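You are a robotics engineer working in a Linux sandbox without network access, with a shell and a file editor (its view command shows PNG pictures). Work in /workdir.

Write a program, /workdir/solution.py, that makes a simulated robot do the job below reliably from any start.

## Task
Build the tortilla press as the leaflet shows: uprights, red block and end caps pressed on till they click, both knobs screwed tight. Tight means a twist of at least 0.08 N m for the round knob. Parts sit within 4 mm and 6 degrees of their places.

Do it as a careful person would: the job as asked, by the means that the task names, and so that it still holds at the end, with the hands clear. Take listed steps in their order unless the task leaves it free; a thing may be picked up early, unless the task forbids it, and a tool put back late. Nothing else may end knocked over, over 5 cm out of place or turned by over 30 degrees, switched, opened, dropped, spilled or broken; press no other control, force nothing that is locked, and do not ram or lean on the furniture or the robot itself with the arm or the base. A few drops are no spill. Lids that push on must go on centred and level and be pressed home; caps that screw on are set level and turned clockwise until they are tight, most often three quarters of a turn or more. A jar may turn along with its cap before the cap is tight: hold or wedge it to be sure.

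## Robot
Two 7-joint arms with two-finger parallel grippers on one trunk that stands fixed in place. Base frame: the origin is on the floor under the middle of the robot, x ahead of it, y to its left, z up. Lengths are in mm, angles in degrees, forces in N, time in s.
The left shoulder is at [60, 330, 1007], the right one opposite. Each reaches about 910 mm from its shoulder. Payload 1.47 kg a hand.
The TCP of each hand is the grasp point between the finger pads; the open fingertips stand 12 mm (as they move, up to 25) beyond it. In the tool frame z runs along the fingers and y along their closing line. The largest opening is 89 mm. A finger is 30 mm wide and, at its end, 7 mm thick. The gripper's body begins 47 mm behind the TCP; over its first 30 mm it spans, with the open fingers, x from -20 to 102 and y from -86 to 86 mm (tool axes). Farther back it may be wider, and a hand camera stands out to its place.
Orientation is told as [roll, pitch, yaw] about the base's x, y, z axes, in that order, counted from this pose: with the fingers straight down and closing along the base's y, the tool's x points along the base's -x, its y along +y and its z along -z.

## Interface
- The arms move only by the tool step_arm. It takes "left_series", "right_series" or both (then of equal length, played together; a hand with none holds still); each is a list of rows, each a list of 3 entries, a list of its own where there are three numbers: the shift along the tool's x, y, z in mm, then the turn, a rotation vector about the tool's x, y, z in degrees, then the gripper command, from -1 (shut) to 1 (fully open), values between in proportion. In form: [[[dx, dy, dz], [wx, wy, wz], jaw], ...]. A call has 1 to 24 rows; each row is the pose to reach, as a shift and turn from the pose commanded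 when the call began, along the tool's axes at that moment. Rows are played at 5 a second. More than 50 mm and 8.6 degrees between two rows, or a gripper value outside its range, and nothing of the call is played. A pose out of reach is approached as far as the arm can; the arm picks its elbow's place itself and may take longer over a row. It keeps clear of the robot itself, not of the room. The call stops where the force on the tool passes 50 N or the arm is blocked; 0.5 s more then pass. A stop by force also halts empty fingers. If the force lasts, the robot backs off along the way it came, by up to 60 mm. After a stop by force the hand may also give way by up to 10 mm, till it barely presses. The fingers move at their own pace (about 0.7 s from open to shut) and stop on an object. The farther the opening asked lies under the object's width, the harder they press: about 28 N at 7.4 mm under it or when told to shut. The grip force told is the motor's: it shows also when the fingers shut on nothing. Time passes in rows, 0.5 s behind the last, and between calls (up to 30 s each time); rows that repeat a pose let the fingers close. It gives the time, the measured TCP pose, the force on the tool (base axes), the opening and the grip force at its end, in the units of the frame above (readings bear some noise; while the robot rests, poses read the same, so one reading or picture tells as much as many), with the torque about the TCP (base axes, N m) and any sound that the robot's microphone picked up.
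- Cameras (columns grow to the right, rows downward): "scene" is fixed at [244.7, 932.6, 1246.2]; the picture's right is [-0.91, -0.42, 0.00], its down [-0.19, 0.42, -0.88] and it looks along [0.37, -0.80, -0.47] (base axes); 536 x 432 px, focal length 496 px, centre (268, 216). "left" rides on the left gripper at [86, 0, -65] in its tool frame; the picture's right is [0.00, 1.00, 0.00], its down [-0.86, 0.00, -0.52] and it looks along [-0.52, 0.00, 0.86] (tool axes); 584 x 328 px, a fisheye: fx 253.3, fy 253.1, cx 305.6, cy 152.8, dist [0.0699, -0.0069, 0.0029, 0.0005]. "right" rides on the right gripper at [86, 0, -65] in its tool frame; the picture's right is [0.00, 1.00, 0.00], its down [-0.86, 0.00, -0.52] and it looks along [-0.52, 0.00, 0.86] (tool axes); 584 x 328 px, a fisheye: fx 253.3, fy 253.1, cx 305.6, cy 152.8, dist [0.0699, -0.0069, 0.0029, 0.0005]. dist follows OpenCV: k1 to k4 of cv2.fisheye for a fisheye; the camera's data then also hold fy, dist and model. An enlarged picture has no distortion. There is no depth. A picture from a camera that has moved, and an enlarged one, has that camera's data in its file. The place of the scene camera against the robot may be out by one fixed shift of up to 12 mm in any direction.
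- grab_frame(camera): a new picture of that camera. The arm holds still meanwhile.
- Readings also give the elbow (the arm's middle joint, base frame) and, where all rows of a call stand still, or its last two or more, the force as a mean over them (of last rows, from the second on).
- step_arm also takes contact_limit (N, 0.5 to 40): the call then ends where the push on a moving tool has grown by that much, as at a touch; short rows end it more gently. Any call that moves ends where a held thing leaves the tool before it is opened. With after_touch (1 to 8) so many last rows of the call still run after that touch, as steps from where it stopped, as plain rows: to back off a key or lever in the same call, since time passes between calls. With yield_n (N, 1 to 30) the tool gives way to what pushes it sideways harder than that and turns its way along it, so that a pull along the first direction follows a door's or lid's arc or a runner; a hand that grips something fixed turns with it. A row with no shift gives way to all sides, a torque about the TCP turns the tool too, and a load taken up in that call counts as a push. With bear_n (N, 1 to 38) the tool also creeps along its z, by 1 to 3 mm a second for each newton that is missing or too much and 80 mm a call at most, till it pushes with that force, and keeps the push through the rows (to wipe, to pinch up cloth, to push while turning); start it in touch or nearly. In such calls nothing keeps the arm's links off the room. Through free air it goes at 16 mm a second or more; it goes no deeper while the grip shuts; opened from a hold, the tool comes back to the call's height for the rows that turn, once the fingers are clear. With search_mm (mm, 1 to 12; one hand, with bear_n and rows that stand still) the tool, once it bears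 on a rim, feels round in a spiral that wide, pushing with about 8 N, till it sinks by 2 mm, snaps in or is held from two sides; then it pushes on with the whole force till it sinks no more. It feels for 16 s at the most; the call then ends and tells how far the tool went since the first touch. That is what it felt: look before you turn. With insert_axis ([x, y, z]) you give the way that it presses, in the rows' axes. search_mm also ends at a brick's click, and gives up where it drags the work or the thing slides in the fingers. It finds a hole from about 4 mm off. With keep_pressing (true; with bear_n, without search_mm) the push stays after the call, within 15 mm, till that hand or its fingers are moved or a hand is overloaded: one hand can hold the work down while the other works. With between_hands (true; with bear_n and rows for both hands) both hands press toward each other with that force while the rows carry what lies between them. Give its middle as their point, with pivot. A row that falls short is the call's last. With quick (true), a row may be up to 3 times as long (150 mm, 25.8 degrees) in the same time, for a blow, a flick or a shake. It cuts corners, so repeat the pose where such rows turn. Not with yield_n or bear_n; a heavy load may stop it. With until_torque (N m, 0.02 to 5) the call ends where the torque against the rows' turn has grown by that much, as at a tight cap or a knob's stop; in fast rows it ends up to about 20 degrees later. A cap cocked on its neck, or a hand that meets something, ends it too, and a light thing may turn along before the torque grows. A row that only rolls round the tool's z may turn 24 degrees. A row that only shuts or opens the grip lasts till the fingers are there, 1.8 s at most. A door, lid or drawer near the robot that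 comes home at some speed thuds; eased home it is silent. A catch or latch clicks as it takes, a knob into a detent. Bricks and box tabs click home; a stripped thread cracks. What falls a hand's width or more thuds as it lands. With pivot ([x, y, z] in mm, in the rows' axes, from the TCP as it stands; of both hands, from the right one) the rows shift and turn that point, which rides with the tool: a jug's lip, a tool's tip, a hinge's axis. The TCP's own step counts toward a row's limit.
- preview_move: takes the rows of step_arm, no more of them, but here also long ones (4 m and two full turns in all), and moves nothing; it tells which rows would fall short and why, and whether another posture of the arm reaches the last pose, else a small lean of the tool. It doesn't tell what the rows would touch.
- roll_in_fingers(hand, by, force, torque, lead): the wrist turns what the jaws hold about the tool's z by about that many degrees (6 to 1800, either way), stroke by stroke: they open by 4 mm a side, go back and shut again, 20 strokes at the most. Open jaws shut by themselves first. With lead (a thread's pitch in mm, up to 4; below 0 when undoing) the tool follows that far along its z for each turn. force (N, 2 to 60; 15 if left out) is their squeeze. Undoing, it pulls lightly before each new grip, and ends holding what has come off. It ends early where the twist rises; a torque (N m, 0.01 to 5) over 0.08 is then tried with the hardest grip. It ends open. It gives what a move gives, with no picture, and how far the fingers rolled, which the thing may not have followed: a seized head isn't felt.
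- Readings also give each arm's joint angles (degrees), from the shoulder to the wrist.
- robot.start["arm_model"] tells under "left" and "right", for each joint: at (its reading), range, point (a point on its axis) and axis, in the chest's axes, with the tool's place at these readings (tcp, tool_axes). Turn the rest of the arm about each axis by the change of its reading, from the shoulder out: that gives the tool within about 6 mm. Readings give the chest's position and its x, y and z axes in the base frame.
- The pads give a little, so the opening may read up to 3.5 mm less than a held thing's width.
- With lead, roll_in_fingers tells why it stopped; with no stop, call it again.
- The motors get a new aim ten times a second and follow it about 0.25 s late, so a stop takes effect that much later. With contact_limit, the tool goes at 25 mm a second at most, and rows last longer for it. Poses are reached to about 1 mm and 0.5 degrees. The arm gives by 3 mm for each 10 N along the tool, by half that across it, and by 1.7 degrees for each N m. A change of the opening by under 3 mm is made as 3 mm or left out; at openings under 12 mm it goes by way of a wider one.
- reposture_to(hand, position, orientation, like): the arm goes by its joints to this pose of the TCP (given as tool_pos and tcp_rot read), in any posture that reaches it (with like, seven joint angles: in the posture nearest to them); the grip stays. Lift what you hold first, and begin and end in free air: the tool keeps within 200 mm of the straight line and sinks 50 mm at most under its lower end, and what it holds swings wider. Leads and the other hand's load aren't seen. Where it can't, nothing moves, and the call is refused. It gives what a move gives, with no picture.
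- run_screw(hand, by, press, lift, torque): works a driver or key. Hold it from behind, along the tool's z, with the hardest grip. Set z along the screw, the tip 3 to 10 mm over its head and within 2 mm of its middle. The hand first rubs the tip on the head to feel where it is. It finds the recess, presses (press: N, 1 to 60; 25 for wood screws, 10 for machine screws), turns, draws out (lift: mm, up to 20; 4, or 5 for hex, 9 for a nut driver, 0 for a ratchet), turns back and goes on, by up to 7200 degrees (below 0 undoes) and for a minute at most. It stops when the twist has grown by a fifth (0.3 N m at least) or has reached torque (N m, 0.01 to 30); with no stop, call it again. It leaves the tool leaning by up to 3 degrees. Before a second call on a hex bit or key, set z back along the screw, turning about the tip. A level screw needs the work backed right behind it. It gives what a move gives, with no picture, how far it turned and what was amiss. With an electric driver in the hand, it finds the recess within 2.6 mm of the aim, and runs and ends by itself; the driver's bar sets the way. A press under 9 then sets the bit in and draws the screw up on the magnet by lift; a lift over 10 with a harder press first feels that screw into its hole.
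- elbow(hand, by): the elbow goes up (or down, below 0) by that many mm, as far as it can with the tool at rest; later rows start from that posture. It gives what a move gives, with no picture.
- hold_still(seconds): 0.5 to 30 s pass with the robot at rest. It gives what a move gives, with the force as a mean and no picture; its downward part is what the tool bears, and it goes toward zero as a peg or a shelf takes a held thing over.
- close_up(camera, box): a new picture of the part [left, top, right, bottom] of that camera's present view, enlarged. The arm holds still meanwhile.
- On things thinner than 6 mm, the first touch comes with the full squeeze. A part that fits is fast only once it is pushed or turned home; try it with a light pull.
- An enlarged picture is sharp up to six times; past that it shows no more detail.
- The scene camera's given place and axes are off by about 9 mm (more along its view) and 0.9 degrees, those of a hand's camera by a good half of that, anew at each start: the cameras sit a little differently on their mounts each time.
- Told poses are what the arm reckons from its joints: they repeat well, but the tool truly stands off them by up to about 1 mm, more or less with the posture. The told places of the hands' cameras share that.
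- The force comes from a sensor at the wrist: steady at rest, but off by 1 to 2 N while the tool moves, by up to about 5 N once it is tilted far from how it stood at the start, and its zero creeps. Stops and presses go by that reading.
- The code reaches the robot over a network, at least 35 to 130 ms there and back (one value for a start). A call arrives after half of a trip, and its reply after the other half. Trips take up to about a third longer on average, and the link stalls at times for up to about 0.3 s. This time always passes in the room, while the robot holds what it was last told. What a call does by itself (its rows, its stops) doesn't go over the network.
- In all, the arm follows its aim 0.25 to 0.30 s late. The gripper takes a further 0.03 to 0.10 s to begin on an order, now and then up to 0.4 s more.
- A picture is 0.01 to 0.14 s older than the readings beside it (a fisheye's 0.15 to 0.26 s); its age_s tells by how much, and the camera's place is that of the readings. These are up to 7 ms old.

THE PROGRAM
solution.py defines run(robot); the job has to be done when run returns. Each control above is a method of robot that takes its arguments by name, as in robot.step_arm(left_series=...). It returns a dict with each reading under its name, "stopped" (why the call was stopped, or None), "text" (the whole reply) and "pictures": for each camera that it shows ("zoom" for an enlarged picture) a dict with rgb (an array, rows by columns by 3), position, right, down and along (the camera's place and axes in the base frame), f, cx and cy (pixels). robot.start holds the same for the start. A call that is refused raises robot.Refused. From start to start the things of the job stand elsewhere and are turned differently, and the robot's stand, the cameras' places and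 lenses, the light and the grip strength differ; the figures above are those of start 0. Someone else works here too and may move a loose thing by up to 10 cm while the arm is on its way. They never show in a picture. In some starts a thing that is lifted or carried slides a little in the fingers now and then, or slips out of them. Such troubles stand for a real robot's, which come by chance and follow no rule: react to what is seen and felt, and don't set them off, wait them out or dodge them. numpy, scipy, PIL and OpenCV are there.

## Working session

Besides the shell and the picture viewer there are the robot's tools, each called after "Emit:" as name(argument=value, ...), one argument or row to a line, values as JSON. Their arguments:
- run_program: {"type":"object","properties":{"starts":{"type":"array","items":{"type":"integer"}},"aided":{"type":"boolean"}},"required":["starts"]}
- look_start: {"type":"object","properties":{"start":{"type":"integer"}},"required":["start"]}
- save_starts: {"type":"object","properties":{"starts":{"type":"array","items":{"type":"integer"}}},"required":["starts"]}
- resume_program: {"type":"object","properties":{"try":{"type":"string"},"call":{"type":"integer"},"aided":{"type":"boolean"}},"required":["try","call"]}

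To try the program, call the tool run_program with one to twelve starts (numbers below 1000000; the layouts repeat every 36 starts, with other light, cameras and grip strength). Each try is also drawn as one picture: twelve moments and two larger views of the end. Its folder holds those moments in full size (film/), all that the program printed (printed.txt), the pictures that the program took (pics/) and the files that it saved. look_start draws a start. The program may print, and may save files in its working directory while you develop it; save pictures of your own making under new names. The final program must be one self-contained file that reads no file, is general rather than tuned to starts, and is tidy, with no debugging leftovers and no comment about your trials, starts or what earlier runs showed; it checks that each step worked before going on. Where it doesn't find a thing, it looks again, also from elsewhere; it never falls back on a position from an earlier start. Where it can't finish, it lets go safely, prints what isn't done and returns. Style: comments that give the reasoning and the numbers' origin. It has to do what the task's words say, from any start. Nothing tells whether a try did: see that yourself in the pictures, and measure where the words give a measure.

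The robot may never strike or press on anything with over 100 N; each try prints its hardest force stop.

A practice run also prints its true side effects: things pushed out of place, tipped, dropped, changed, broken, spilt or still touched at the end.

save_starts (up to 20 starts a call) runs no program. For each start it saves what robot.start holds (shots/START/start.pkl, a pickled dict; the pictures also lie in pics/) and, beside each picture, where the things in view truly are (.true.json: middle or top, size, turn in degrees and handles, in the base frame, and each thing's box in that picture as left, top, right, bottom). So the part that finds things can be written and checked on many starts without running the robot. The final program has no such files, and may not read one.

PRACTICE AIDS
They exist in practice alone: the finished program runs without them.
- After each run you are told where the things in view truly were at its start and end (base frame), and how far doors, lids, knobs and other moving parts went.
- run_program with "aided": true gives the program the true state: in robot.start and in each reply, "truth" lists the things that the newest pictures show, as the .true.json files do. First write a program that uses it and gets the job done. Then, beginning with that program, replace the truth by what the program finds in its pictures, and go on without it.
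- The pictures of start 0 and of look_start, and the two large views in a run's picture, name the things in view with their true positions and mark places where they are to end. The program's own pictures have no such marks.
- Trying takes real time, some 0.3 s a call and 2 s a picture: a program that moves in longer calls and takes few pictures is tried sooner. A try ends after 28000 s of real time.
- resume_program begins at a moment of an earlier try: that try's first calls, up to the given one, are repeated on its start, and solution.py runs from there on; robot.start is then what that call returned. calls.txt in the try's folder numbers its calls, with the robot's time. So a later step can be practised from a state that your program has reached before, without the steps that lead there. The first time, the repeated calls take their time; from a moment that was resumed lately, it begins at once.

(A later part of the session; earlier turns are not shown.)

```bash
cd /workdir && sed -n 340,432p runs/045_start53/log.txt | cut -c1-210; ls runs/045_start53 | grep -i "long" 
```

```text
  swing after call 807 z 980.50 800.82 other 418.56 room -7.98
  press [0.6 -0.2 1.3 -0.2 0.1 0.3] 0.64 1
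  measure plate 0.72 [0 0.5 1.4][0 -0.4 -0.3] 0.75
  errors [-0.2 1 0.7 -0.2 0.3 1.8]
== checkpoint 812 the plate t = 1351.10 MB 384 cpu 368 06:12
plan long pin right 6.44 [491.6 -196.4 782][-178.1 0 -179.9] 36.00 True
  flat 0.60 0.62 [-0.3 -0.1 0.6 -0.5 0.4 -0.9]
  pick fit 0.60 [-0.3 0.4 0.2 1.9 0 0.9]
  grip 20.20 20 [0.3 0.4 -0.8 -0.1 0.1 0.2]
== checkpoint 827 taken long pin t = 1373.50 MB 384 cpu 370 06:12
unwind right [-87.2 -83.1 82.8 124.5 80.2 92 146.5] True
  swing after call 830 z 981.60 980.58 other 152.04 room 152.04
  watch 0.97 [557.6 320.8 893.2][180 30 75] [1.4 0.2 0.7 2.2 0.6 0.3]
  slid 0.31 0.65 [4.6 -0.1 0.8 0.2 9.8 -0.1]
  compare [-1.6 -0.3 4.1 -0.1 9.3 -0.1] 0.71 host [2.9 1.2 -0.8 -0.2 0 0.2] 0.74
  slid 0.20 0.46 [4.5 -0.2 -10.1 0.2 9.6 -0.1]
  compare [-2.4 -1.6 14.7 0.2 9.8 0.7] 0.47 host [-0.2 1.4 0.6 -0.1 0 0.1] 0.74
  slid 0.19 0.76 [6.9 -0.1 0.8 0.1 9.6 -0.2]
  compare [-2.5 -0.3 4 0 9.2 0] 0.79 host [0.2 1.4 0.5 -0.1 -0.3 -0.1] 0.77
  slid 0.20 0.45 [-8.1 0.3 -6.4 0.2 9 0.1]
  compare [10 0.1 6.2 -0.1 9.9 0.2] 0.40 host [0.7 1.4 0.1 0.1 -0.1 0.1] 0.74
   advance 98.00 [-0.4 -97.8 -3] [-0.1 0.7 -0.1] [-0.7 -0.1 -1.3] False
   advance 95.50 [-0.5 -95.4 -1.2] [0.1 0.1 -0.2] [0.1 0 -2.1] False
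   advance 90.00 [0.3 -90.4 -0.7] [0.1 0.1 -0.1] [-0.4 0.6 -1.3] False
   advance 80.50 [0.1 -80.8 0.1] [0.1 0.1 -0.2] [-1.1 0.3 -1.5] False
   advance 71.00 [0.1 -72 0.2] [0.1 0 -0.1] [-2.7 0.2 -1.4] False
   advance 61.50 [-1.2 -63.4 -0.7] [0.2 0 0.2] [-5 0.8 -1.4] False
  pusher 12.26 [660.1 180.5 786.7][164.3 -42.7 -83.8] 19.42
   advance 7 [-0.2 7.6 -0.3] [-0.1 -0.1 0.1] [0 -0.1 -0.1] False
   advance -3 [0.4 3 0.4] [0 -0.1 0.2] [0.7 0 -0.2] True
   feel in {} None [-4.6 0.2 0.8 0.1 0.1 0] [-1.7 0 0.1]
   advance 52.00 [-1 -54.2 -1.6] [0 -0.1 0] [-3 -0.8 -2] False
   advance 42.50 [-1.4 -45.9 -2.1] [-0.1 0.4 0.2] [-7.2 1.1 -1.7] False
   advance 33.00 [-1.6 -33.7 -2.6] [0 0.6 0.3] [-7 2.2 -3.2] False
   ease ([-4 2.5 -2.4] [3.2 -0.5 0.7])
   ease ([-2.4 3.5 -2.9] [0.4 -0.4 2.1])
   ease ([-2.6 2.3 -2.3] [0.4 -0.7 2.4])
   ease ([-0.3 1.6 -1.8] [0.3 -0.6 1.1])
   ease ([-2.6 3 -3.6])
   ease ([-2.3 1.3 -2.9])
   ease ([-2.9 0.6 -1.6])
   ease ([-0.6 1.5 -2.7])
   ease ([-0.4 -0.6 -1.8])
TROUBLE the long pin the right arm cannot keep to its line
  press [4.1 3.2 -0.2 0 0.2 -1.4] 0.74 1
  press [-0.5 -1.5 0.7 -0.4 -0.1 0.2] 0.63 1
  measure plate 0.71 [-0.9 1 1.3][0 -0.5 0.2] 0.73
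  errors [-1.1 0.7 0.5 -1.1 1.1 1.8]
  flat 0.85 0.85 [0 0.1 0.2 -0.3 -0.1 0]
  pick fit 0.85 [1.1 0.2 0.3 0.4 0 0]
  grip 43.90 44 [-0.6 -0.8 -0.6 0.1 0.1 0]
   nudge [0.2 -0.2 -0.1 0 -0.1 -0.3] [0.3 0.1 0.7]
unwind left [79.5 93.9 -122.9 98.6 88.8 123 175.3] False
  swing after call 930 z 979.80 800.72 other 357.30 room -8.66
  press [0.4 -0.3 0 -0.1 0.1 0.2] 0.68 1
  measure plate 0.72 [0.2 0.8 1.4][0 -0.4 0.1] 0.74
  errors [0 0.7 0.6 0 0.9 1.8]
== checkpoint 935 taken long pin t = 1513.40 MB 384 cpu 377 06:16
travel: short (83.97 20.58) [103.6 93.2 -117.4 91.2 90.3 108.4 175]
unwind right [103.6 93.2 -117.4 91.2 90.3 108.4 175] True
  swing after call 941 z 979.80 808.66 other 145.15 room -23.28
  watch 1.08 [448.3 308.4 892.8][180 30 120] [1.6 0.4 0.6 2.1 0.4 0.4]
  paced left after call 945 173.26 19.24 27.99
  slid 0.51 0.52 [-6.4 0.3 -1 0 -0.2 0]
  compare [-6.4 0.2 3.2 0.1 0.1 0.9] 0.49 host [3 1 -0.2 -0.1 0 0] 0.64
  paced right after call 951 16.42 12.74 14.72
  slid 0.47 0.48 [6 -0.2 -2.1 -0.1 -3.4 -0.2]
  compare [-1.6 -1 2.4 0.3 -2.4 0.8] 0.47 host [3.7 0.5 0.5 -0.3 0 0.1] 0.73
  slid 0.38 0.48 [5.6 -0.1 -2.4 -0.1 -4 -0.2]
  compare [-6.4 -1 3.8 0.3 -3.9 0.5] 0.49 host [1.4 1.1 0.6 -0.2 -0.1 0] 0.72
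  slid 0.39 0.46 [5.3 -0.2 -1.9 -0.1 -3.8 -0.3]
  compare [-1.9 -0.8 0.3 0.5 2.2 1.2] 0.46 host [2.5 1 0.4 -0.2 -0.1 0] 0.74
  paced left after call 966 17.32 17.32 167.20
   advance 98.00 [0.1 -99.1 1.2] [-0.1 3.5 -0.1] [-1.8 1 -0.9] False
   advance 95.50 [-0.5 -95.3 0.6] [-0.1 1.8 -0.3] [-1.7 0.6 -1.7] False
   advance 90.00 [-0.4 -90.4 0.4] [0.1 0.8 -0.1] [-2 0.7 -0.9] False
   advance 80.50 [-0.3 -80 0.7] [0.4 0.2 0] [-2.6 0.8 -0.1] False
   advance 71.00 [-0.5 -72 0.4] [-0.1 0.3 0] [-1.9 1.1 -0.5] False
   advance 61.50 [2.1 -55.7 1.8] [0 -0.3 -0.4] [3.4 -0.1 0.5] False
   advance 52.00 [0.9 -52.1 1.2] [0 -0.4 -0.4] [2.9 -0.4 0.8] False
   advance 42.50 [0.5 -42.4 0.5] [-0.1 -0.2 0.1] [2.6 -0.1 1.1] False
   advance 33.00 [0.7 -33.4 -0.1] [-0.1 -0.3 0.1] [2.4 -0.2 1.4] False
   advance 23.50 [-0.4 -23.6 0.5] [-0.1 -0.3 0.2] [1.7 0.3 2] False
   advance 14.00 [0.5 -14 0.4] [0 0.1 0.1] [1.1 0.2 2.9] False
   advance 4.50 [-0.6 -6 -0.2] [0 0.1 0.2] [0 0 3.1] False
   advance -1.00 [-0.5 0.7 0.8] [0 0.5 -0.1] [-2 0.3 4] False
== checkpoint 982 the long pin t = 1593.00 MB 384 cpu 382 06:18
plan block left 1.52 [631.3 302.5 797.9][170.4 -0.2 0.1] 48.00 True
  pick fit 0.90 [-0.7 0 0.1 9.9 0.4 -0.1]
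  grip 32.00 32 [0.1 -0.5 -0.3 0.3 -0.1 0.2]
== checkpoint 998 taken block t = 1618.20 MB 384 cpu 384 06:19
  watch 1.20 [448.6 17 900.4][180 30 -150] [1.2 2.9 1.2 1.6 2.9 1.3]
  slid 0.92 0.92 [0.7 -0.3 0.1 0.3 -0.5 0.7]
cp_0827_taken_long_pin.json
cp_0935_taken_long_pin.json
cp_0982_the_long_pin.json
ov_151_inspect_long_pin.jpg
ov_823_pick_long_pin.jpg
ov_838_compare_long_pin.jpg
ov_843_compare_long_pin.jpg
ov_848_compare_long_pin.jpg
ov_853_compare_long_pin.jpg
ov_950_compare_long_pin.jpg
ov_955_compare_long_pin.jpg
ov_960_compare_long_pin.jpg
ov_965_compare_long_pin.jpg
```

```bash
cd /workdir && cat src/f_bench.py; sed -n 1,140p src/c_parts.py | grep -n -E "PIN|def " | head -30
```

```text
# ----------------------------------------------------------------------------
# The bench: what lies where, and how much room it leaves
# ----------------------------------------------------------------------------
FAR = 60.0      # room beyond this many mm is of no interest
FLAT_THINGS = (PLATE_BOARD, LEVER_BOARD, CLUTTER)


class Thing:
    def __init__(self, shape, T):
        self.shape, self.T = shape, T
        self.seat = None    # its pose in the press frame, once it is mounted
        self.sure = False   # whether it has been seen from near by to lie so

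    @property
    def middle(self):
        return apply(self.T, self.shape.middle)


class Bench:
    def __init__(self):
        self.things, self.table = [], 0.0
        self.phantoms = []      # shapes and places that a near look did not bear out

    def every(self, *shapes):
        return [thing for thing in self.things if thing.shape in shapes]

    def loose(self, shape):
        return [thing for thing in self.every(shape) if thing.seat is None]

    @property
    def mounted(self):
        return [thing for thing in self.things if thing.seat is not None]

    @property
    def frame(self):
        """The base and the uprights in it: they stand rigidly together, while the other parts have play."""
        return [thing for thing in self.mounted if thing.shape in (BASE, CHEEK, POST)]

    @property
    def press(self):
        """The press frame."""
        return self.every(BASE)[0].T

    @press.setter
    def press(self, T):
        for thing in self.mounted:
            thing.T = T @ thing.seat

    def screens(self, skip, near):
        """The things that may hide something near a point from a camera above."""
        return [(thing.shape, thing.T) for thing in self.things if thing not in skip and thing.shape not in FLAT_THINGS
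                and np.linalg.norm(thing.middle - near) < thing.shape.radius + 190]

    def room(self, points, skip=(), table=True):
        """How far each point is from the nearest thing."""
        flat = points.reshape(-1, 3)
        room = flat[:, 2] - self.table if table else np.full(len(flat), 2 * FAR)
        for thing in self.things:
            if thing not in skip:
                corners = apply(thing.T, thing.shape.corners)
                near = np.flatnonzero(((flat > corners.min(0) - 2 * FAR) & (flat < corners.max(0) + 2 * FAR)).all(1))
                room[near] = np.minimum(room[near], thing.shape.distance(apply(inv(thing.T), flat[near])))
        return room.reshape(points.shape[:-1])

    def hand_room(self, arm, tools, opening, skip=()):
        """The least room round the hand and its wrist, for a stack of tool poses. The other hand counts if at work."""
        centres, radii = arm.balls(tools, opening)
        room = self.room(centres, skip)
        if arm.other.busy:
            room = np.minimum(room, arm.other.distance(centres))
        return np.minimum((room - radii).min(1), FAR)

    def path_room(self, arm, poses):
        """The least room round the hand and what it holds, along a path that is to be played now."""
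        centres, radii = arm.swept(poses)
        return (np.minimum(self.room(centres, [arm.held]), arm.other.distance(centres)) - radii).min()

    def dismiss(self, thing):
        """Forgets a thing that must have been a misreading, and keeps it from being found again at once."""
        self.things.remove(thing)
        self.phantoms.append((thing.shape, thing.middle))


def landing(bench, A, B):
    """From A to B; among the things, the last 50 mm at 50 mm a second, at which a knock stays under 100 N."""
    if B[2, 3] > bench.table + 200:
        return line_poses(A, B, 45)
    near = nudged(B, difference(A, B) * 50 / max(gap(A, B)[0], 50))
    return line_poses(A, near, 45)[int(gap(A, near)[0] < 1):] + line_poses(near, B, 10)


def ways(bench, arm, T):
    """Free paths to T: near by, straight there; else up, across and down, as low as leaves 25 mm of room,
    with the hand twisting the short way round or the long one."""
    start = arm.pose
    distance, turning = gap(T, start)
    straight = line_poses(start, T, 15, 5)
    ends = min(bench.path_room(arm, [start]), bench.path_room(arm, [T]))
    if distance < 160 and turning < 30 and bench.path_room(arm, straight) > min(ends - 1, 20):
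        yield landing(bench, start, T)
    (twist, swing), (last_twist, last_swing) = twist_and_swing(start[:3, :3]), twist_and_swing(T[:3, :3])
    short = wrap(last_twist - twist)
    # A far move stays 130 mm up, over things that may have been moved or missed.
    lowest = max(start[2, 3], T[2, 3], bench.table + 130 * (distance > 200))
    for by in sorted((short, short - 360 * np.sign(short)), key=lambda by: (abs(arm.roll - by) > 190, abs(by))):
        count = int(max(distance / 40, np.hypot(by, np.linalg.norm(last_swing - swing)) / 7.5) + 1)
        level = [pose(start[:3, 3] + s * (T - start)[:3, 3],
                      hand_rotation(twist + s * by, swing + s * (last_swing - swing)))
                 for s in np.linspace(0, 1, count + 1)]
        for height in lowest + np.arange(0, 330, 30):
            across = [arm.within_reach(shifted(P, (height - P[2, 3]) * Z)) for P in level]
            if bench.path_room(arm, across) > 25:
                yield line_poses(start, across[0], 45)[:-1] + across + landing(bench, across[-1], T)
                break


def play(bench, arm, poses):
    """Follows a path. Empty fingers may still be round what they let go, so they stay as they are till clear."""
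    asked, first = arm.asked_opening, 0
    if not arm.held and abs(asked - arm.opening) > 3:
        room = [bench.hand_room(arm, np.array([arm.pose] + poses), opening)
                for opening in np.linspace(arm.opening, asked, 5)]
        first = np.argmax(np.min(room, 0) > 12)
    for opening, part in ((arm.opening, poses[:first]), (asked, poses[max(first - 1, 0):])):
        arm.asked_opening = opening
        stopped = arm.follow(part)
        if stopped:
            raise Trouble(f"the {arm.side} hand was stopped on its way: {stopped}")


def raised(bench, arm, T):
    """T, well above everything."""
    return arm.within_reach(shifted(T, max(bench.table + 240 - T[2, 3], 0) * Z))


def rise(bench, arm):
    """Lifts the tool well above everything. With a joint at the end of its range the arm cannot go straight up;
    then the hand turns or leans on the next 20 mm, whichever way frees that joint."""
    play(bench, arm, line_poses(arm.pose, raised(bench, arm, arm.pose), 45))
    for by, axis, sign in itertools.product((20, 45, 70), (Z, Y, X), (1, -1)):
        start = arm.pose
        if raised(bench, arm, start)[2, 3] < start[2, 3] + 25:
            return
        turned = shifted(start, 20 * Z) @ pose(rotation=turn(axis, sign * by))
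        path = line_poses(start, turned, 45) + line_poses(turned, raised(bench, arm, turned), 45)
        room = min(bench.path_room(arm, [start]) - 1, 10)
        log("  rise", arm.side, by, axis, sign, pp(start), arm.reading("joint angles"), room, bench.path_room(arm, path))  # DEBUG
        if bench.path_room(arm, path) > room and arm.passes(path) and arm.reaches(path):
            play(bench, arm, path)


def unwind(bench, arm, T):
    """Takes the arm by its joints to an easy posture over T. The tool may then sink by 50 mm and stray sideways,
    so this is done well above everything; and in steps, if it would stray too far."""
    log("unwind", arm.side, arm.reading("joint angles"), bool(arm.held))  # DEBUG
    easy = arm.angles_for(T)
    if easy is None or not arm.passes([raised(bench, arm, arm.pose), raised(bench, arm, T), T]):
        raise Trouble(f"the {arm.side} arm cannot get to its place")
    rise(bench, arm)
    first = arm.reading("joint angles")
    _p = [arm.tool_at(a) for a in np.linspace(first, arm.angles_for(raised(bench, arm, T)) if arm.angles_for(raised(bench, arm, T)) is not None else easy, 15)]; log("  swing after call", CALLS[0], "z", arm.pose[2, 3], min(P[2, 3] for P in _p), "other", arm.apart(_p).min(), "room", bench.path_room(arm, _p))  # DEBUG
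    if not arm.reposture(raised(bench, arm, T), easy):
        for angles in np.linspace(first, easy, int(np.abs(easy - first).max() / 45) + 2)[1:]:
            step = raised(bench, arm, arm.tool_at(angles))
            if bench.path_room(arm, [step]) > 40:
                arm.reposture(step, angles)


def travel(bench, arm, T, then=None):
    """Takes the tool to T, in a posture that also lets it go on to a further pose, with some turn to spare."""
    further = [] if then is None else [then @ pose(rotation=turn(Z, spare)) for spare in (0, 5, -5)]
    for unwound in (False, True):
        if unwound:
            unwind(bench, arm, T)
        elif arm.contorted and not arm.held and gap(T, arm.pose)[0] > 160:
            continue
        for poses in ways(bench, arm, T):
            if not arm.passes(poses): log("travel: other arm in the way", arm.side)  # DEBUG
            if arm.passes(poses) and arm.reaches(poses + further):
                play(bench, arm, poses)
                if max(gap(arm.pose, T)) < 6 and not (further and arm.contorted and not arm.held and not unwound):
                    return
                log("travel: short", gap(arm.pose, T), arm.reading("joint angles"))  # DEBUG
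                break
    raise Trouble(f"the {arm.side} hand finds no way to its place")


def park(bench, arm):
    """Takes a hand out to its own side, clear of the other arm's work; with a part, low and over the table."""
    ahead, up = (bench.press[0, 3], 200) if arm.held else (360, 290)
    place = vec(ahead, arm.sign * 470, bench.table + up)
    if np.linalg.norm(arm.pose[:3, 3] - place) > 30:
        options = np.array([pose(place, hand_rotation(twist)) for twist in range(0, 360, 10)])
        travel(bench, arm, options[np.argmin(np.abs(arm.posture(options)[1] - np.clip(arm.roll, -110, 110)))])
15:def kit_part(shape, colour, symmetry, rests, holds, grams, perches=()):
24:def make_base():
37:def make_upright(name, length, hole_z):
49:def add_stud(s, x, y, z):
55:def make_plate():
68:def make_lever():
79:def make_block():
89:def make_pin(name, length):
99:def make_cap():
108:def make_knob():
126:def make_board(name, fittings):
137:def make_leaflet():
```

```bash
cd /workdir && python3 - <<'E'
from PIL import Image
import glob
fs=['ov_823_pick_long_pin.jpg','ov_843_compare_long_pin.jpg','ov_853_compare_long_pin.jpg','ov_950_compare_long_pin.jpg','ov_965_compare_long_pin.jpg']
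ims=[Image.open('runs/045_start53/'+f) for f in fs]
print([i.size for i in ims])
W=1400
ims=[i.resize((W,int(i.size[1]*W/i.size[0]))) for i in ims]
o=Image.new('RGB',(W,sum(i.size[1] for i in ims[:3])))
y=0
for i in ims[:3]: o.paste(i,(0,y)); y+=i.size[1]
o.save('/tmp/a.png')
o=Image.new('RGB',(W,sum(i.size[1] for i in ims[3:])))
y=0
for i in ims[3:]: o.paste(i,(0,y)); y+=i.size[1]
o.save('/tmp/b.png')
E
sed -n 15,23p src/c_parts.py; sed -n 89,107p src/c_parts.py; sed -n 150,251p src/c_parts.py
```

```text
[(700, 350), (876, 438), (876, 438), (876, 438), (876, 438)]
def kit_part(shape, colour, symmetry, rests, holds, grams, perches=()):
    """symmetry: how many turns about z leave it the same. rests: its directions that can point up
    while it lies safely; perches: those in which it may be found, but is not to be set down.
    holds: (closing axis, width, points to grip about) for the fingers."""
    shape.colour, shape.rests, shape.perches, shape.holds, shape.grams = colour, rests, perches, holds, grams
    shape.twins = [pose(rotation=turn(Z, 360 * k / symmetry)) for k in range(symmetry)]
    return shape.done()


def make_pin(name, length):
    """Origin under the head; the shaft runs along +z."""
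    s = Shape(name, 2.5)
    s.box((-10, -10, -16), (10, 10, 0), 1.5, colour="black")
    s.rod(0, 0, 0, length, 5, kind=METAL, colour="steel")
    s.ring(vec(0, 0, length), Z, 5, rounding=1, weight=2, kind=METAL)
    points = [vec(0, 0, z) for z in (-10, -14, -18, -22)]
    return kit_part(s, "black", 4, [X], [(X, 20, points)], 60)


def make_cap():
    """Origin at the mouth of its bore; the body lies along +z."""
    s = Shape("cap", 2)
    s.box((-10, -10, 0), (10, 10, 18), 1.0, colour="red")
    s.hole(vec(0, 0, 0), -Z, 5.5)
    points = [vec(0, 0, z) for z in (10, 14, 18, 22)]
    return kit_part(s, "red", 4, [X, Z, -Z], [(X, 20, points)], 8)




def make_clutter():
    """A column of space over a spot where gloves or a cloth lie; they are about 100 mm high."""
    s = Shape("clutter")
    s.box((-20, -20, 0), (20, 20, 100), weight=0)
    return kit_part(s, "gaudy", 1, [Z], [], 0)


LEAFLET, CLUTTER = make_leaflet(), make_clutter()
BASE, PLATE, LEVER, BLOCK, CAP, KNOB = make_base(), make_plate(), make_lever(), make_block(), make_cap(), make_knob()
CHEEK = make_upright("cheek", 68, PLATE_HINGE_Z)
POST = make_upright("post", 112, LEVER_HINGE_Z)
LONG_PIN, SHORT_PIN = make_pin("long pin", 94), make_pin("short pin", 80)
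PLATE_BOARD = make_board("plate board", [(-125, 5, 28, 45, 10), (-125, 75, 28, 45, 10), (90, -87, 56, 32, 16)])
LEVER_BOARD = make_board("lever board", [(130, 88, 28, 45, 10), (130, 19, 28, 45, 10),
                                         (27, 88, 7, 28, 5), (26, 34, 7, 28, 5)])

KIT = {PLATE: 1, LEVER: 1, LONG_PIN: 1, SHORT_PIN: 1, POST: 2, CHEEK: 2, BLOCK: 1, KNOB: 2, CAP: 2}    # largest first

# Where each part belongs, in the press frame.
ALONG_PIN = turn(X, -90)
SEATS = {CHEEK: [pose((-HINGE_X, y, 34 - MORTISE_DEPTH)) for y in (CHEEK_Y, -CHEEK_Y)],
         POST: [pose((HINGE_X, y, 56 - MORTISE_DEPTH)) for y in (POST_Y, -POST_Y)],
         PLATE: [pose()],
         LONG_PIN: [pose((-HINGE_X, -CHEEK_Y - 9, PLATE_HINGE_Z), ALONG_PIN)],
         BLOCK: [pose((-15, 0, 38))],
         LEVER: [pose((HINGE_X - 112.5, 0, LEVER_HINGE_Z))],
         SHORT_PIN: [pose((HINGE_X, -POST_Y - 9, LEVER_HINGE_Z), ALONG_PIN)],
         CAP: [pose((HINGE_X, POST_Y + 9, LEVER_HINGE_Z), ALONG_PIN),
               pose((-HINGE_X, CHEEK_Y + 9, PLATE_HINGE_Z), ALONG_PIN)],
         KNOB: [pose((45, -53, 14)), pose((HINGE_X - 112.5 - 110.3, 0, LEVER_HINGE_Z + 13))]}
HINGES = {PLATE: vec(-HINGE_X, 0, PLATE_HINGE_Z), LEVER: vec(112.5, 0, 0)}     # in their own frames
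# How far from its seat each part begins to enter; the pins do so by their length.
ENTRY = {CHEEK: MORTISE_DEPTH, POST: MORTISE_DEPTH, PLATE: 32, LEVER: 32, BLOCK: 13, CAP: 12, KNOB: 11}


# ----------------------------------------------------------------------------
# The hand, in the tool frame, measured on pictures from the other hand
# ----------------------------------------------------------------------------
CAMERA_MOUNT = pose((86, 0, -65), np.array([Y, unit(vec(-0.855, 0, -0.519)), unit(vec(-0.519, 0, 0.855))]).T)
FULL_OPENING = 88.8


def tip_reach(opening):
    """How far the fingertips stand beyond the TCP: they swing on 55 mm links."""
    return np.sqrt(55 ** 2 - (opening / 2 - 8.9) ** 2) - 30


def knuckle(opening):
    """(y, z) of the outer corner of a finger's linkage."""
    table = (0, 22, 53, 89)
    return np.interp(opening, table, (52, 63, 76, 87)), np.interp(opening, table, (-37, -43, -52, -68))


def hand_shape(opening, whole=False):
    """The parts of the hand that stand in its own camera's view; or the whole of it, with camera and wrist."""
    s, half, tip = Shape("hand"), opening / 2, tip_reach(opening)
    for side in (-1, 1):
        for x, y0, y1, z0, z1 in ((15, 0, 7, -40, 0), (8, 7, 13, -45, -7), (14, 3, 20, -75, -39),
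                                  (12, 15, 45, -75, -48)):
            low, high = sorted((side * (half + y0), side * (half + y1)))
            s.box((-x, low, tip + z0), (x, high, tip + z1), weight=0)
    s.box((-25, -55, -150), (19, 55, -49), weight=0)
    if whole:
        s.box((-30, -55, -150), (30, 55, -52), weight=0)
        s.box((70, -18, -95), (110, 18, -52), weight=0)
        s.box((-55, -20, -150), (80, 20, -88), weight=0)
        s.box((-42, -42, -330), (42, 42, -150), weight=0)
    return s.done()


def make_fingertips():
    """The outline of the open pads as the hand's own camera sees it: the tip and the far side of each."""
    s, half, tip = Shape("fingertips", 1.5), FULL_OPENING / 2, tip_reach(FULL_OPENING) - 2.1
    for side in (-1, 1):
        s.line(vec(-10, side * half, tip), vec(10, side * half, tip), -side * Y, -FLAT * Z, kind=HOLE)
        s.line(vec(-14.5, side * half, tip - 5), vec(-14.5, side * half, tip - 22), -side * Y, FLAT * X, kind=HOLE)
        s.box((-14, side * (half + 3) - 2, tip - 40), (14, side * (half + 3) + 2, tip - 1), weight=0)
    return s.done()


FINGERTIPS = make_fingertips()


def hand_balls(opening):
    """The hand as balls: x, y, z, radius, and the share of a safety margin that each needs.
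    The pads are known best and have to come closest."""
    half, tip = opening / 2, tip_reach(opening)
    corner_y, corner_z = knuckle(opening)
    finger = [(x, half + 3.5, tip - z, 3.5, 0) for x in (-11.5, -4, 4, 11.5) for z in (3.5, 11, 19, 27, 36)]
    finger += [(0, half + 6.5, tip - z, 6.5, 0.1) for z in (13, 22, 31, 40)]
    finger += [(x, half + y, tip - z, 7.5, 0.2) for x in (-6, 6) for y, z in ((12, 46), (21, 53), (29, 60))]
    finger += [(0, corner_y - 8, corner_z - 2, 9, 0.4),
               (0, (corner_y + half + 21) / 2, (corner_z + tip - 62) / 2, 9, 0.4)]
    balls = finger + [(x, -y, z, r, share) for x, y, z, r, share in finger]
    balls += [(x, y, -59, 13, 0.4) for x in (-8, 15) for y in (-40, -20, 0, 20, 40)]
    balls += [(0, y, z, r, 1) for y in (-25, 0, 25) for z, r in ((-85, 30), (-120, 36))]
    balls += [(-43, 0, z, 20, 1) for z in (-112, -138)]
    balls += [(90, 0, -72, 21, 0.6), (68, 0, -94, 11, 1), (50, 0, -108, 11, 1)]
    balls += [(0, 0, z, 43, 1) for z in (-160, -195, -230, -260)]
    return np.array(balls)
```

View /tmp/a.png

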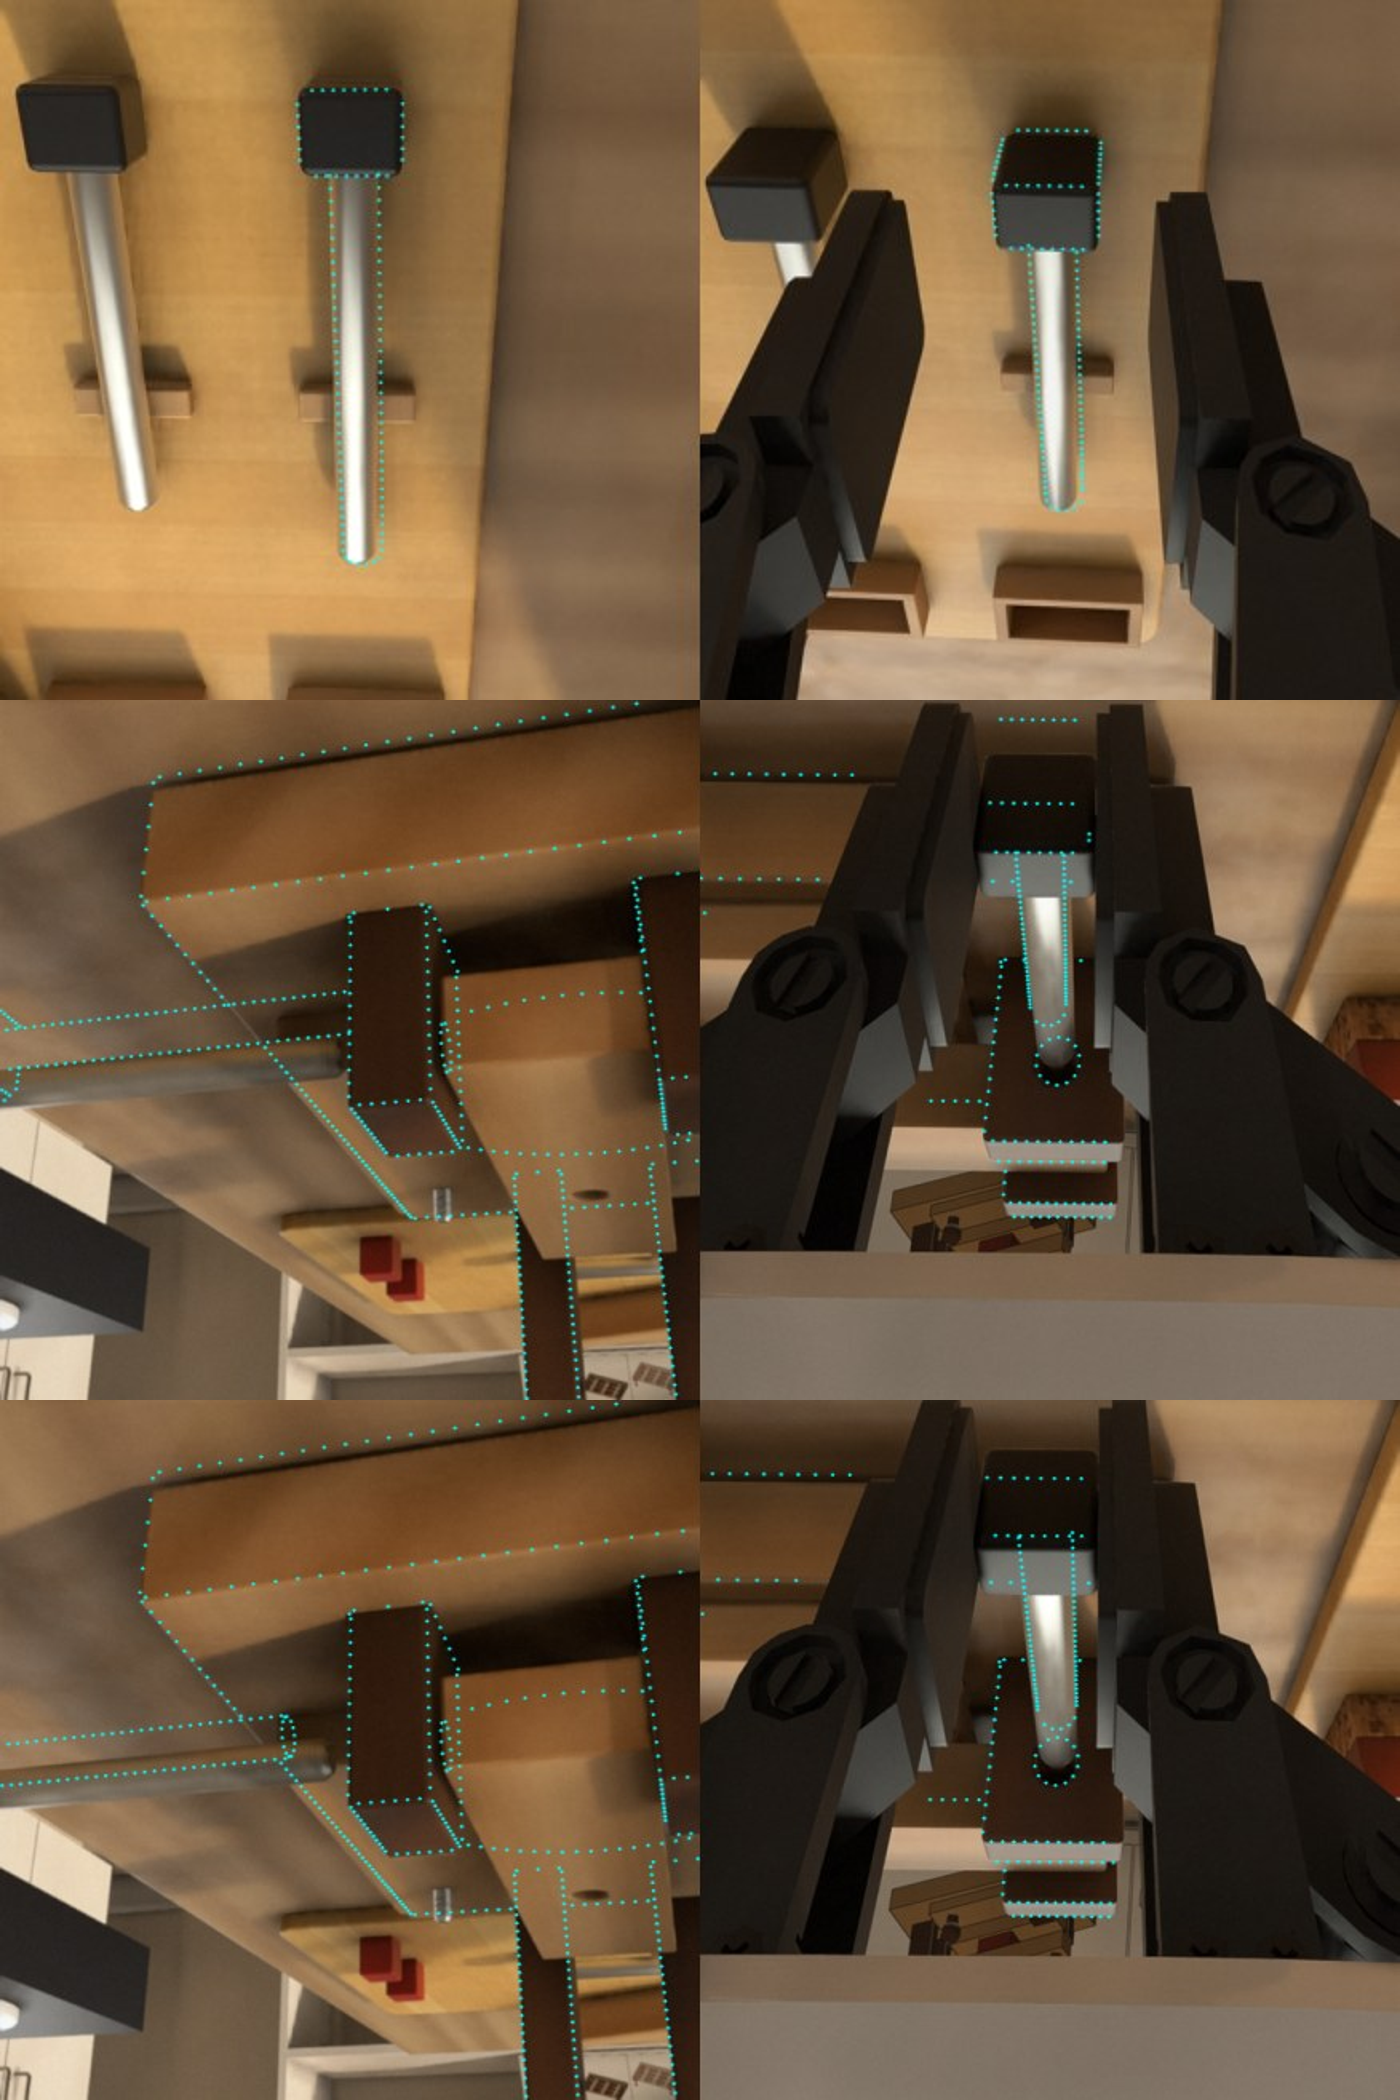

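View /tmp/b.png

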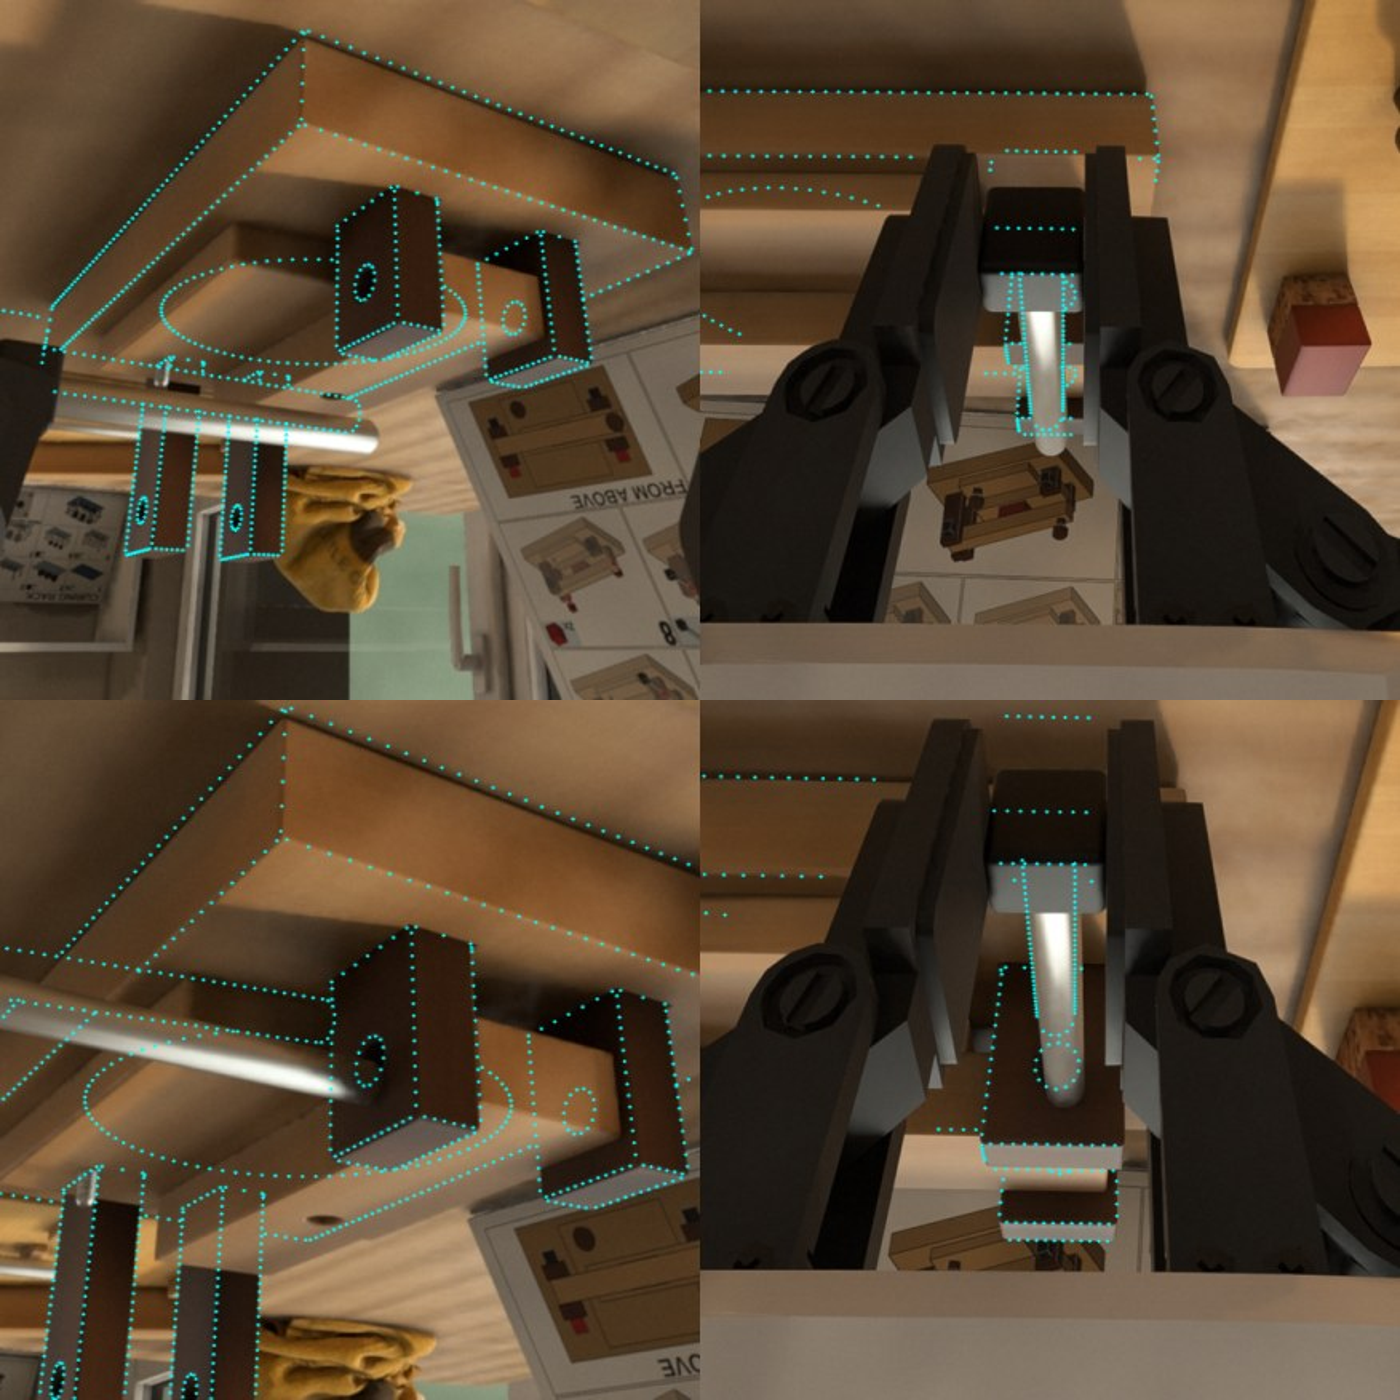

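```bash
cd /workdir && cat dev/lib.py; grep -n "def offline" -A32 dev/debug.py | head -60; grep -n "def run_views" -A25 dev/debug.py | head -40; cat src/d_vision.py | sed -n 120,233p
```

```text
import sys, glob, pickle, time, os
os.environ.setdefault("OPENBLAS_NUM_THREADS", "1")
sys.path.insert(0, '/workdir/dev')
from truth import truth
_text = "".join(open(f).read() for f in sorted(glob.glob('/workdir/src/*.py'))) + open('/workdir/dev/debug.py').read()
open('/tmp/_all.py', 'w').write(_text)
exec(compile(_text, '/tmp/_all.py', 'exec'))
SURVEYS = {int(f.split('start')[1].split('/')[0]): f for f in sorted(glob.glob('/workdir/runs/*/survey.pkl'))}
def log(*a): print(" ".join(map(fmt, a)))
def offline(cp):
    """link and bench from a checkpoint file, with both hands far away"""
    import json
    global RESUME
    class F: pass
    r = F(); r.start = pickle.load(open('/workdir/shots/0/start.pkl', 'rb'))
    for s, y in (("left", 470), ("right", -470)): r.start[s + "_tool_pos"] = [300, y * 2, 1030]
    RESUME = (json.load(open(cp)), dict(lens={k: r.start['pictures']['left'][k] for k in ("f", "fy", "cx", "cy", "dist")}, arm_model=r.start['arm_model']))
    return start_up(r)
def run_views(folder, calls=None):
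    """{call: View} for the close-ups of a run, with the mounts of its last checkpoint"""
    import json
    cp = json.load(open(sorted(glob.glob(folder + '/cp_*.json'))[-1])); out = {}
    rows = [l.split() for l in open(folder + '/views.txt')]; files = sorted(glob.glob(folder + '/pics/*zoom*.png'), key=lambda f: int(os.path.basename(f).split('_')[0]))
    class A: pass
    for (call, side, opening), f in zip(rows, files):
        if calls is not None and int(call) not in calls: continue
        j = json.load(open(f[:-4] + '.json')); a = A(); st = cp['arms'][side == 'right']
        j = j.get('camera', j) if isinstance(j.get('camera'), dict) else j
        told = pose(j['position'], Rotation.from_matrix(np.array([j['right'], j['down'], j['along']]).T).as_matrix())
        a.side, a.mount_error, a.pose, a.opening, a.held, a.white = side, np.array(st[0]), told @ inv(CAMERA_MOUNT), float(opening), None, np.float32(st[5])
        a.other = A(); a.other.opening, a.other.pose = 88, pose((0, 0, 3000))
        out[int(call)] = View(dict(j, rgb=cv2.imread(f)[..., ::-1].copy()), a)
    return out
        points, along = apply(self.T, points), along @ self.T[:3, :3].T
        weight = weight * (np.linalg.norm(np.cross(points - origin, unit(eye - origin)), axis=1) < radius)
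        weight *= in_sight(points, eye, [hand], 1.5)
        across = unit(np.cross(along, eye - points))
        J = np.c_[across, np.radians(np.cross(points - origin, across))]
        return np.linalg.inv(J.T @ (J * weight[:, None]) * 12 / max(weight.sum(), 40) / 0.3 ** 2 + np.eye(6) / 100)


class Crossings:
    """What a picture shows across each visible edge sample of a body, within span mm."""

    def __init__(self, view, body, span):
        self.view, self.body, T = view, body, body.T
        columns = body.edges(view.camera[:3, 3])
        seen = view.shows(apply(T, columns[0]), 4)
        self.points, along, self.weight, kind, inward = (c[seen] for c in columns)
        if not len(self.points):
            return
        self.scale = view.focal / max(np.median(apply(inv(view.camera) @ T, self.points)[:, 2]), 60)
        step = max(1.0, span * self.scale / 9)
        count = min(9, np.ceil(span * self.scale) + 2)
        self.steps = step * np.arange(-count, count + 1)
        self.uv = view.project(apply(T, self.points))
        tangent = unit(view.project(apply(T, self.points + along)) - self.uv)
        self.normal = np.c_[-tangent[:, 1], tangent[:, 0]]
        image = view.blurred(max(0.8, 0.6 * step))
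        across = np.r_[self.steps[0] - step, self.steps, self.steps[-1] + step]
        line = self.uv[:, None] + across[None, :, None] * self.normal[:, None]
        colours = np.mean([sample(image, line + k * tangent[:, None]) for k in (-3, -1.5, 0, 1.5, 3)], 0)
        slope = (colours[:, 2:] - colours[:, :-2]) / (colours[:, 2:] + colours[:, :-2] + 40)
        strength = contrast(slope)
        # A shiny rod has bright streaks of its own, so only its change from grey to wood counts.
        strength[kind == METAL] = 1.5 * np.abs(slope[..., 0] - slope[..., 2])[kind == METAL]
        darker = np.sign(((view.project(apply(T, self.points + unit(inward))) - self.uv) * self.normal).sum(1))
        strength[(kind == HOLE)[:, None] & (slope.mean(-1) * darker[:, None] > 0)] *= 0.2
        before, after = np.roll(strength, 1, 1), np.roll(strength, -1, 1)
        is_peak = (strength >= before) & (strength > after)
        is_peak[:, [0, -1]] = False
        bend = np.minimum(before + after - 2 * strength, -1e-9)
        self.peaks = self.steps + step * np.clip(0.5 * (before - after) / bend, -1, 1)
        # Grain and noise give about 0.01, the faintest true edges 0.02, dark parts 0.1 and more.
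        share = strength / strength.max(1, keepdims=True).clip(1e-6)
        self.merit = is_peak * strength ** 2 / (strength ** 2 + 0.025 ** 2) * (0.6 + 0.4 * share)

    def match(self, spread):
        """For each sample, the way in mm to the best edge within about spread mm, and that edge's merit."""
        now = ((self.view.project(apply(self.body.T, self.points)) - self.uv) * self.normal).sum(1)
        ways = (self.peaks - now[:, None]) / self.scale
        merit = self.merit * np.exp(-0.5 * (ways / max(spread, 1 / self.scale)) ** 2)
        rows, best = np.arange(len(now)), merit.argmax(1)
        return ways[rows, best], merit[rows, best]

    def slopes(self):
        """How each sample moves across its edge with a nudge of the body, and with one of the camera."""
        camera, T = self.view.camera, self.body.T
        world = apply(T, self.points)
        q = apply(inv(camera), world)
        g = np.c_[self.normal, -(self.normal * q[:, :2]).sum(1) / q[:, 2]] * self.view.focal / self.scale / q[:, 2:]
        outer = g @ camera[:3, :3].T
        return np.c_[outer, np.radians(np.cross(world - T[:3, 3], outer))], -np.c_[g, np.radians(np.cross(q, g))]


def fit_all(bodies, views, spans, shaky=()):
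    """Moves the bodies till their edges lie on those in the views, looking within ever smaller spans.
    shaky: pairs of some views and a spread by which their camera may be off its told pose, the same in all of them;
    it is moved too. Returns those moves, in the cameras' axes."""
    priors = [body.prior for body in bodies] + [np.diag(1 / np.square(spread)) for _, spread in shaky]
    moves = [np.eye(4) for _ in shaky]
    for span in spans:
        sets = [Crossings(view, body, span) for body in bodies for view in body.views or views]
        sets = [c for c in sets if len(c.points) > 5]
        for share in (0.6, 0.45, 0.3, 0.3):
            H = block_diag(*priors)
            b = -H @ np.ravel([difference(body.T, body.start) for body in bodies]
                              + [difference(T, np.eye(4)) for T in moves])
            for c in sets:
                way, merit = c.match(share * span)
                # Errors of neighbouring samples go together: a picture is worth about 40 readings of 0.25 mm.
                w = c.weight * merit / (1 + (way / (0.3 * span)) ** 2) * min(1, 40 / c.weight.sum()) / 0.25 ** 2
                by_body, by_camera = c.slopes()
                J = np.hstack([by_body * (c.body is body) for body in bodies]
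                              + [by_camera * (c.view in group) for group, _ in shaky])
                H, b = H + J.T @ (J * w[:, None]), b + J.T @ (w * way)
            steps = np.linalg.solve(H, b).reshape(-1, 6)
            for body, step in zip(bodies, steps):
                body.T = nudged(body.T, step)
            for k, step in enumerate(steps[len(bodies):]):
                moves[k] = moves[k] @ nudged(np.eye(4), step)
                for view in shaky[k][0]:
                    view.camera = view.camera @ nudged(np.eye(4), step)
    for body in bodies:
        own = [c for c in sets if c.body is body]
        body.score = sum(c.weight @ c.match(0.5 * spans[-1])[1] for c in own) / max(sum(c.weight.sum() for c in own), 1)
    return moves


def each_shaky(views, mm=1.0):
    """An arm stands about 1 mm and 0.2 degrees off its told pose, differently in each posture."""
    return [([view], (mm, mm, mm, 0.2, 0.2, 0.2)) for view in views]


def fit(members, T, views, spread, spans=(6, 3, 1.5), screens=()):
    """Fits one body. Returns its score and its pose."""
    body = Body(members, T, spread, screens)
    fit_all([body], views, spans)
    return body.score, body.T


def best_of(results):
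    return max(results, key=lambda result: result[0])


def alone(shape):
    return [(shape, np.eye(4))]
```

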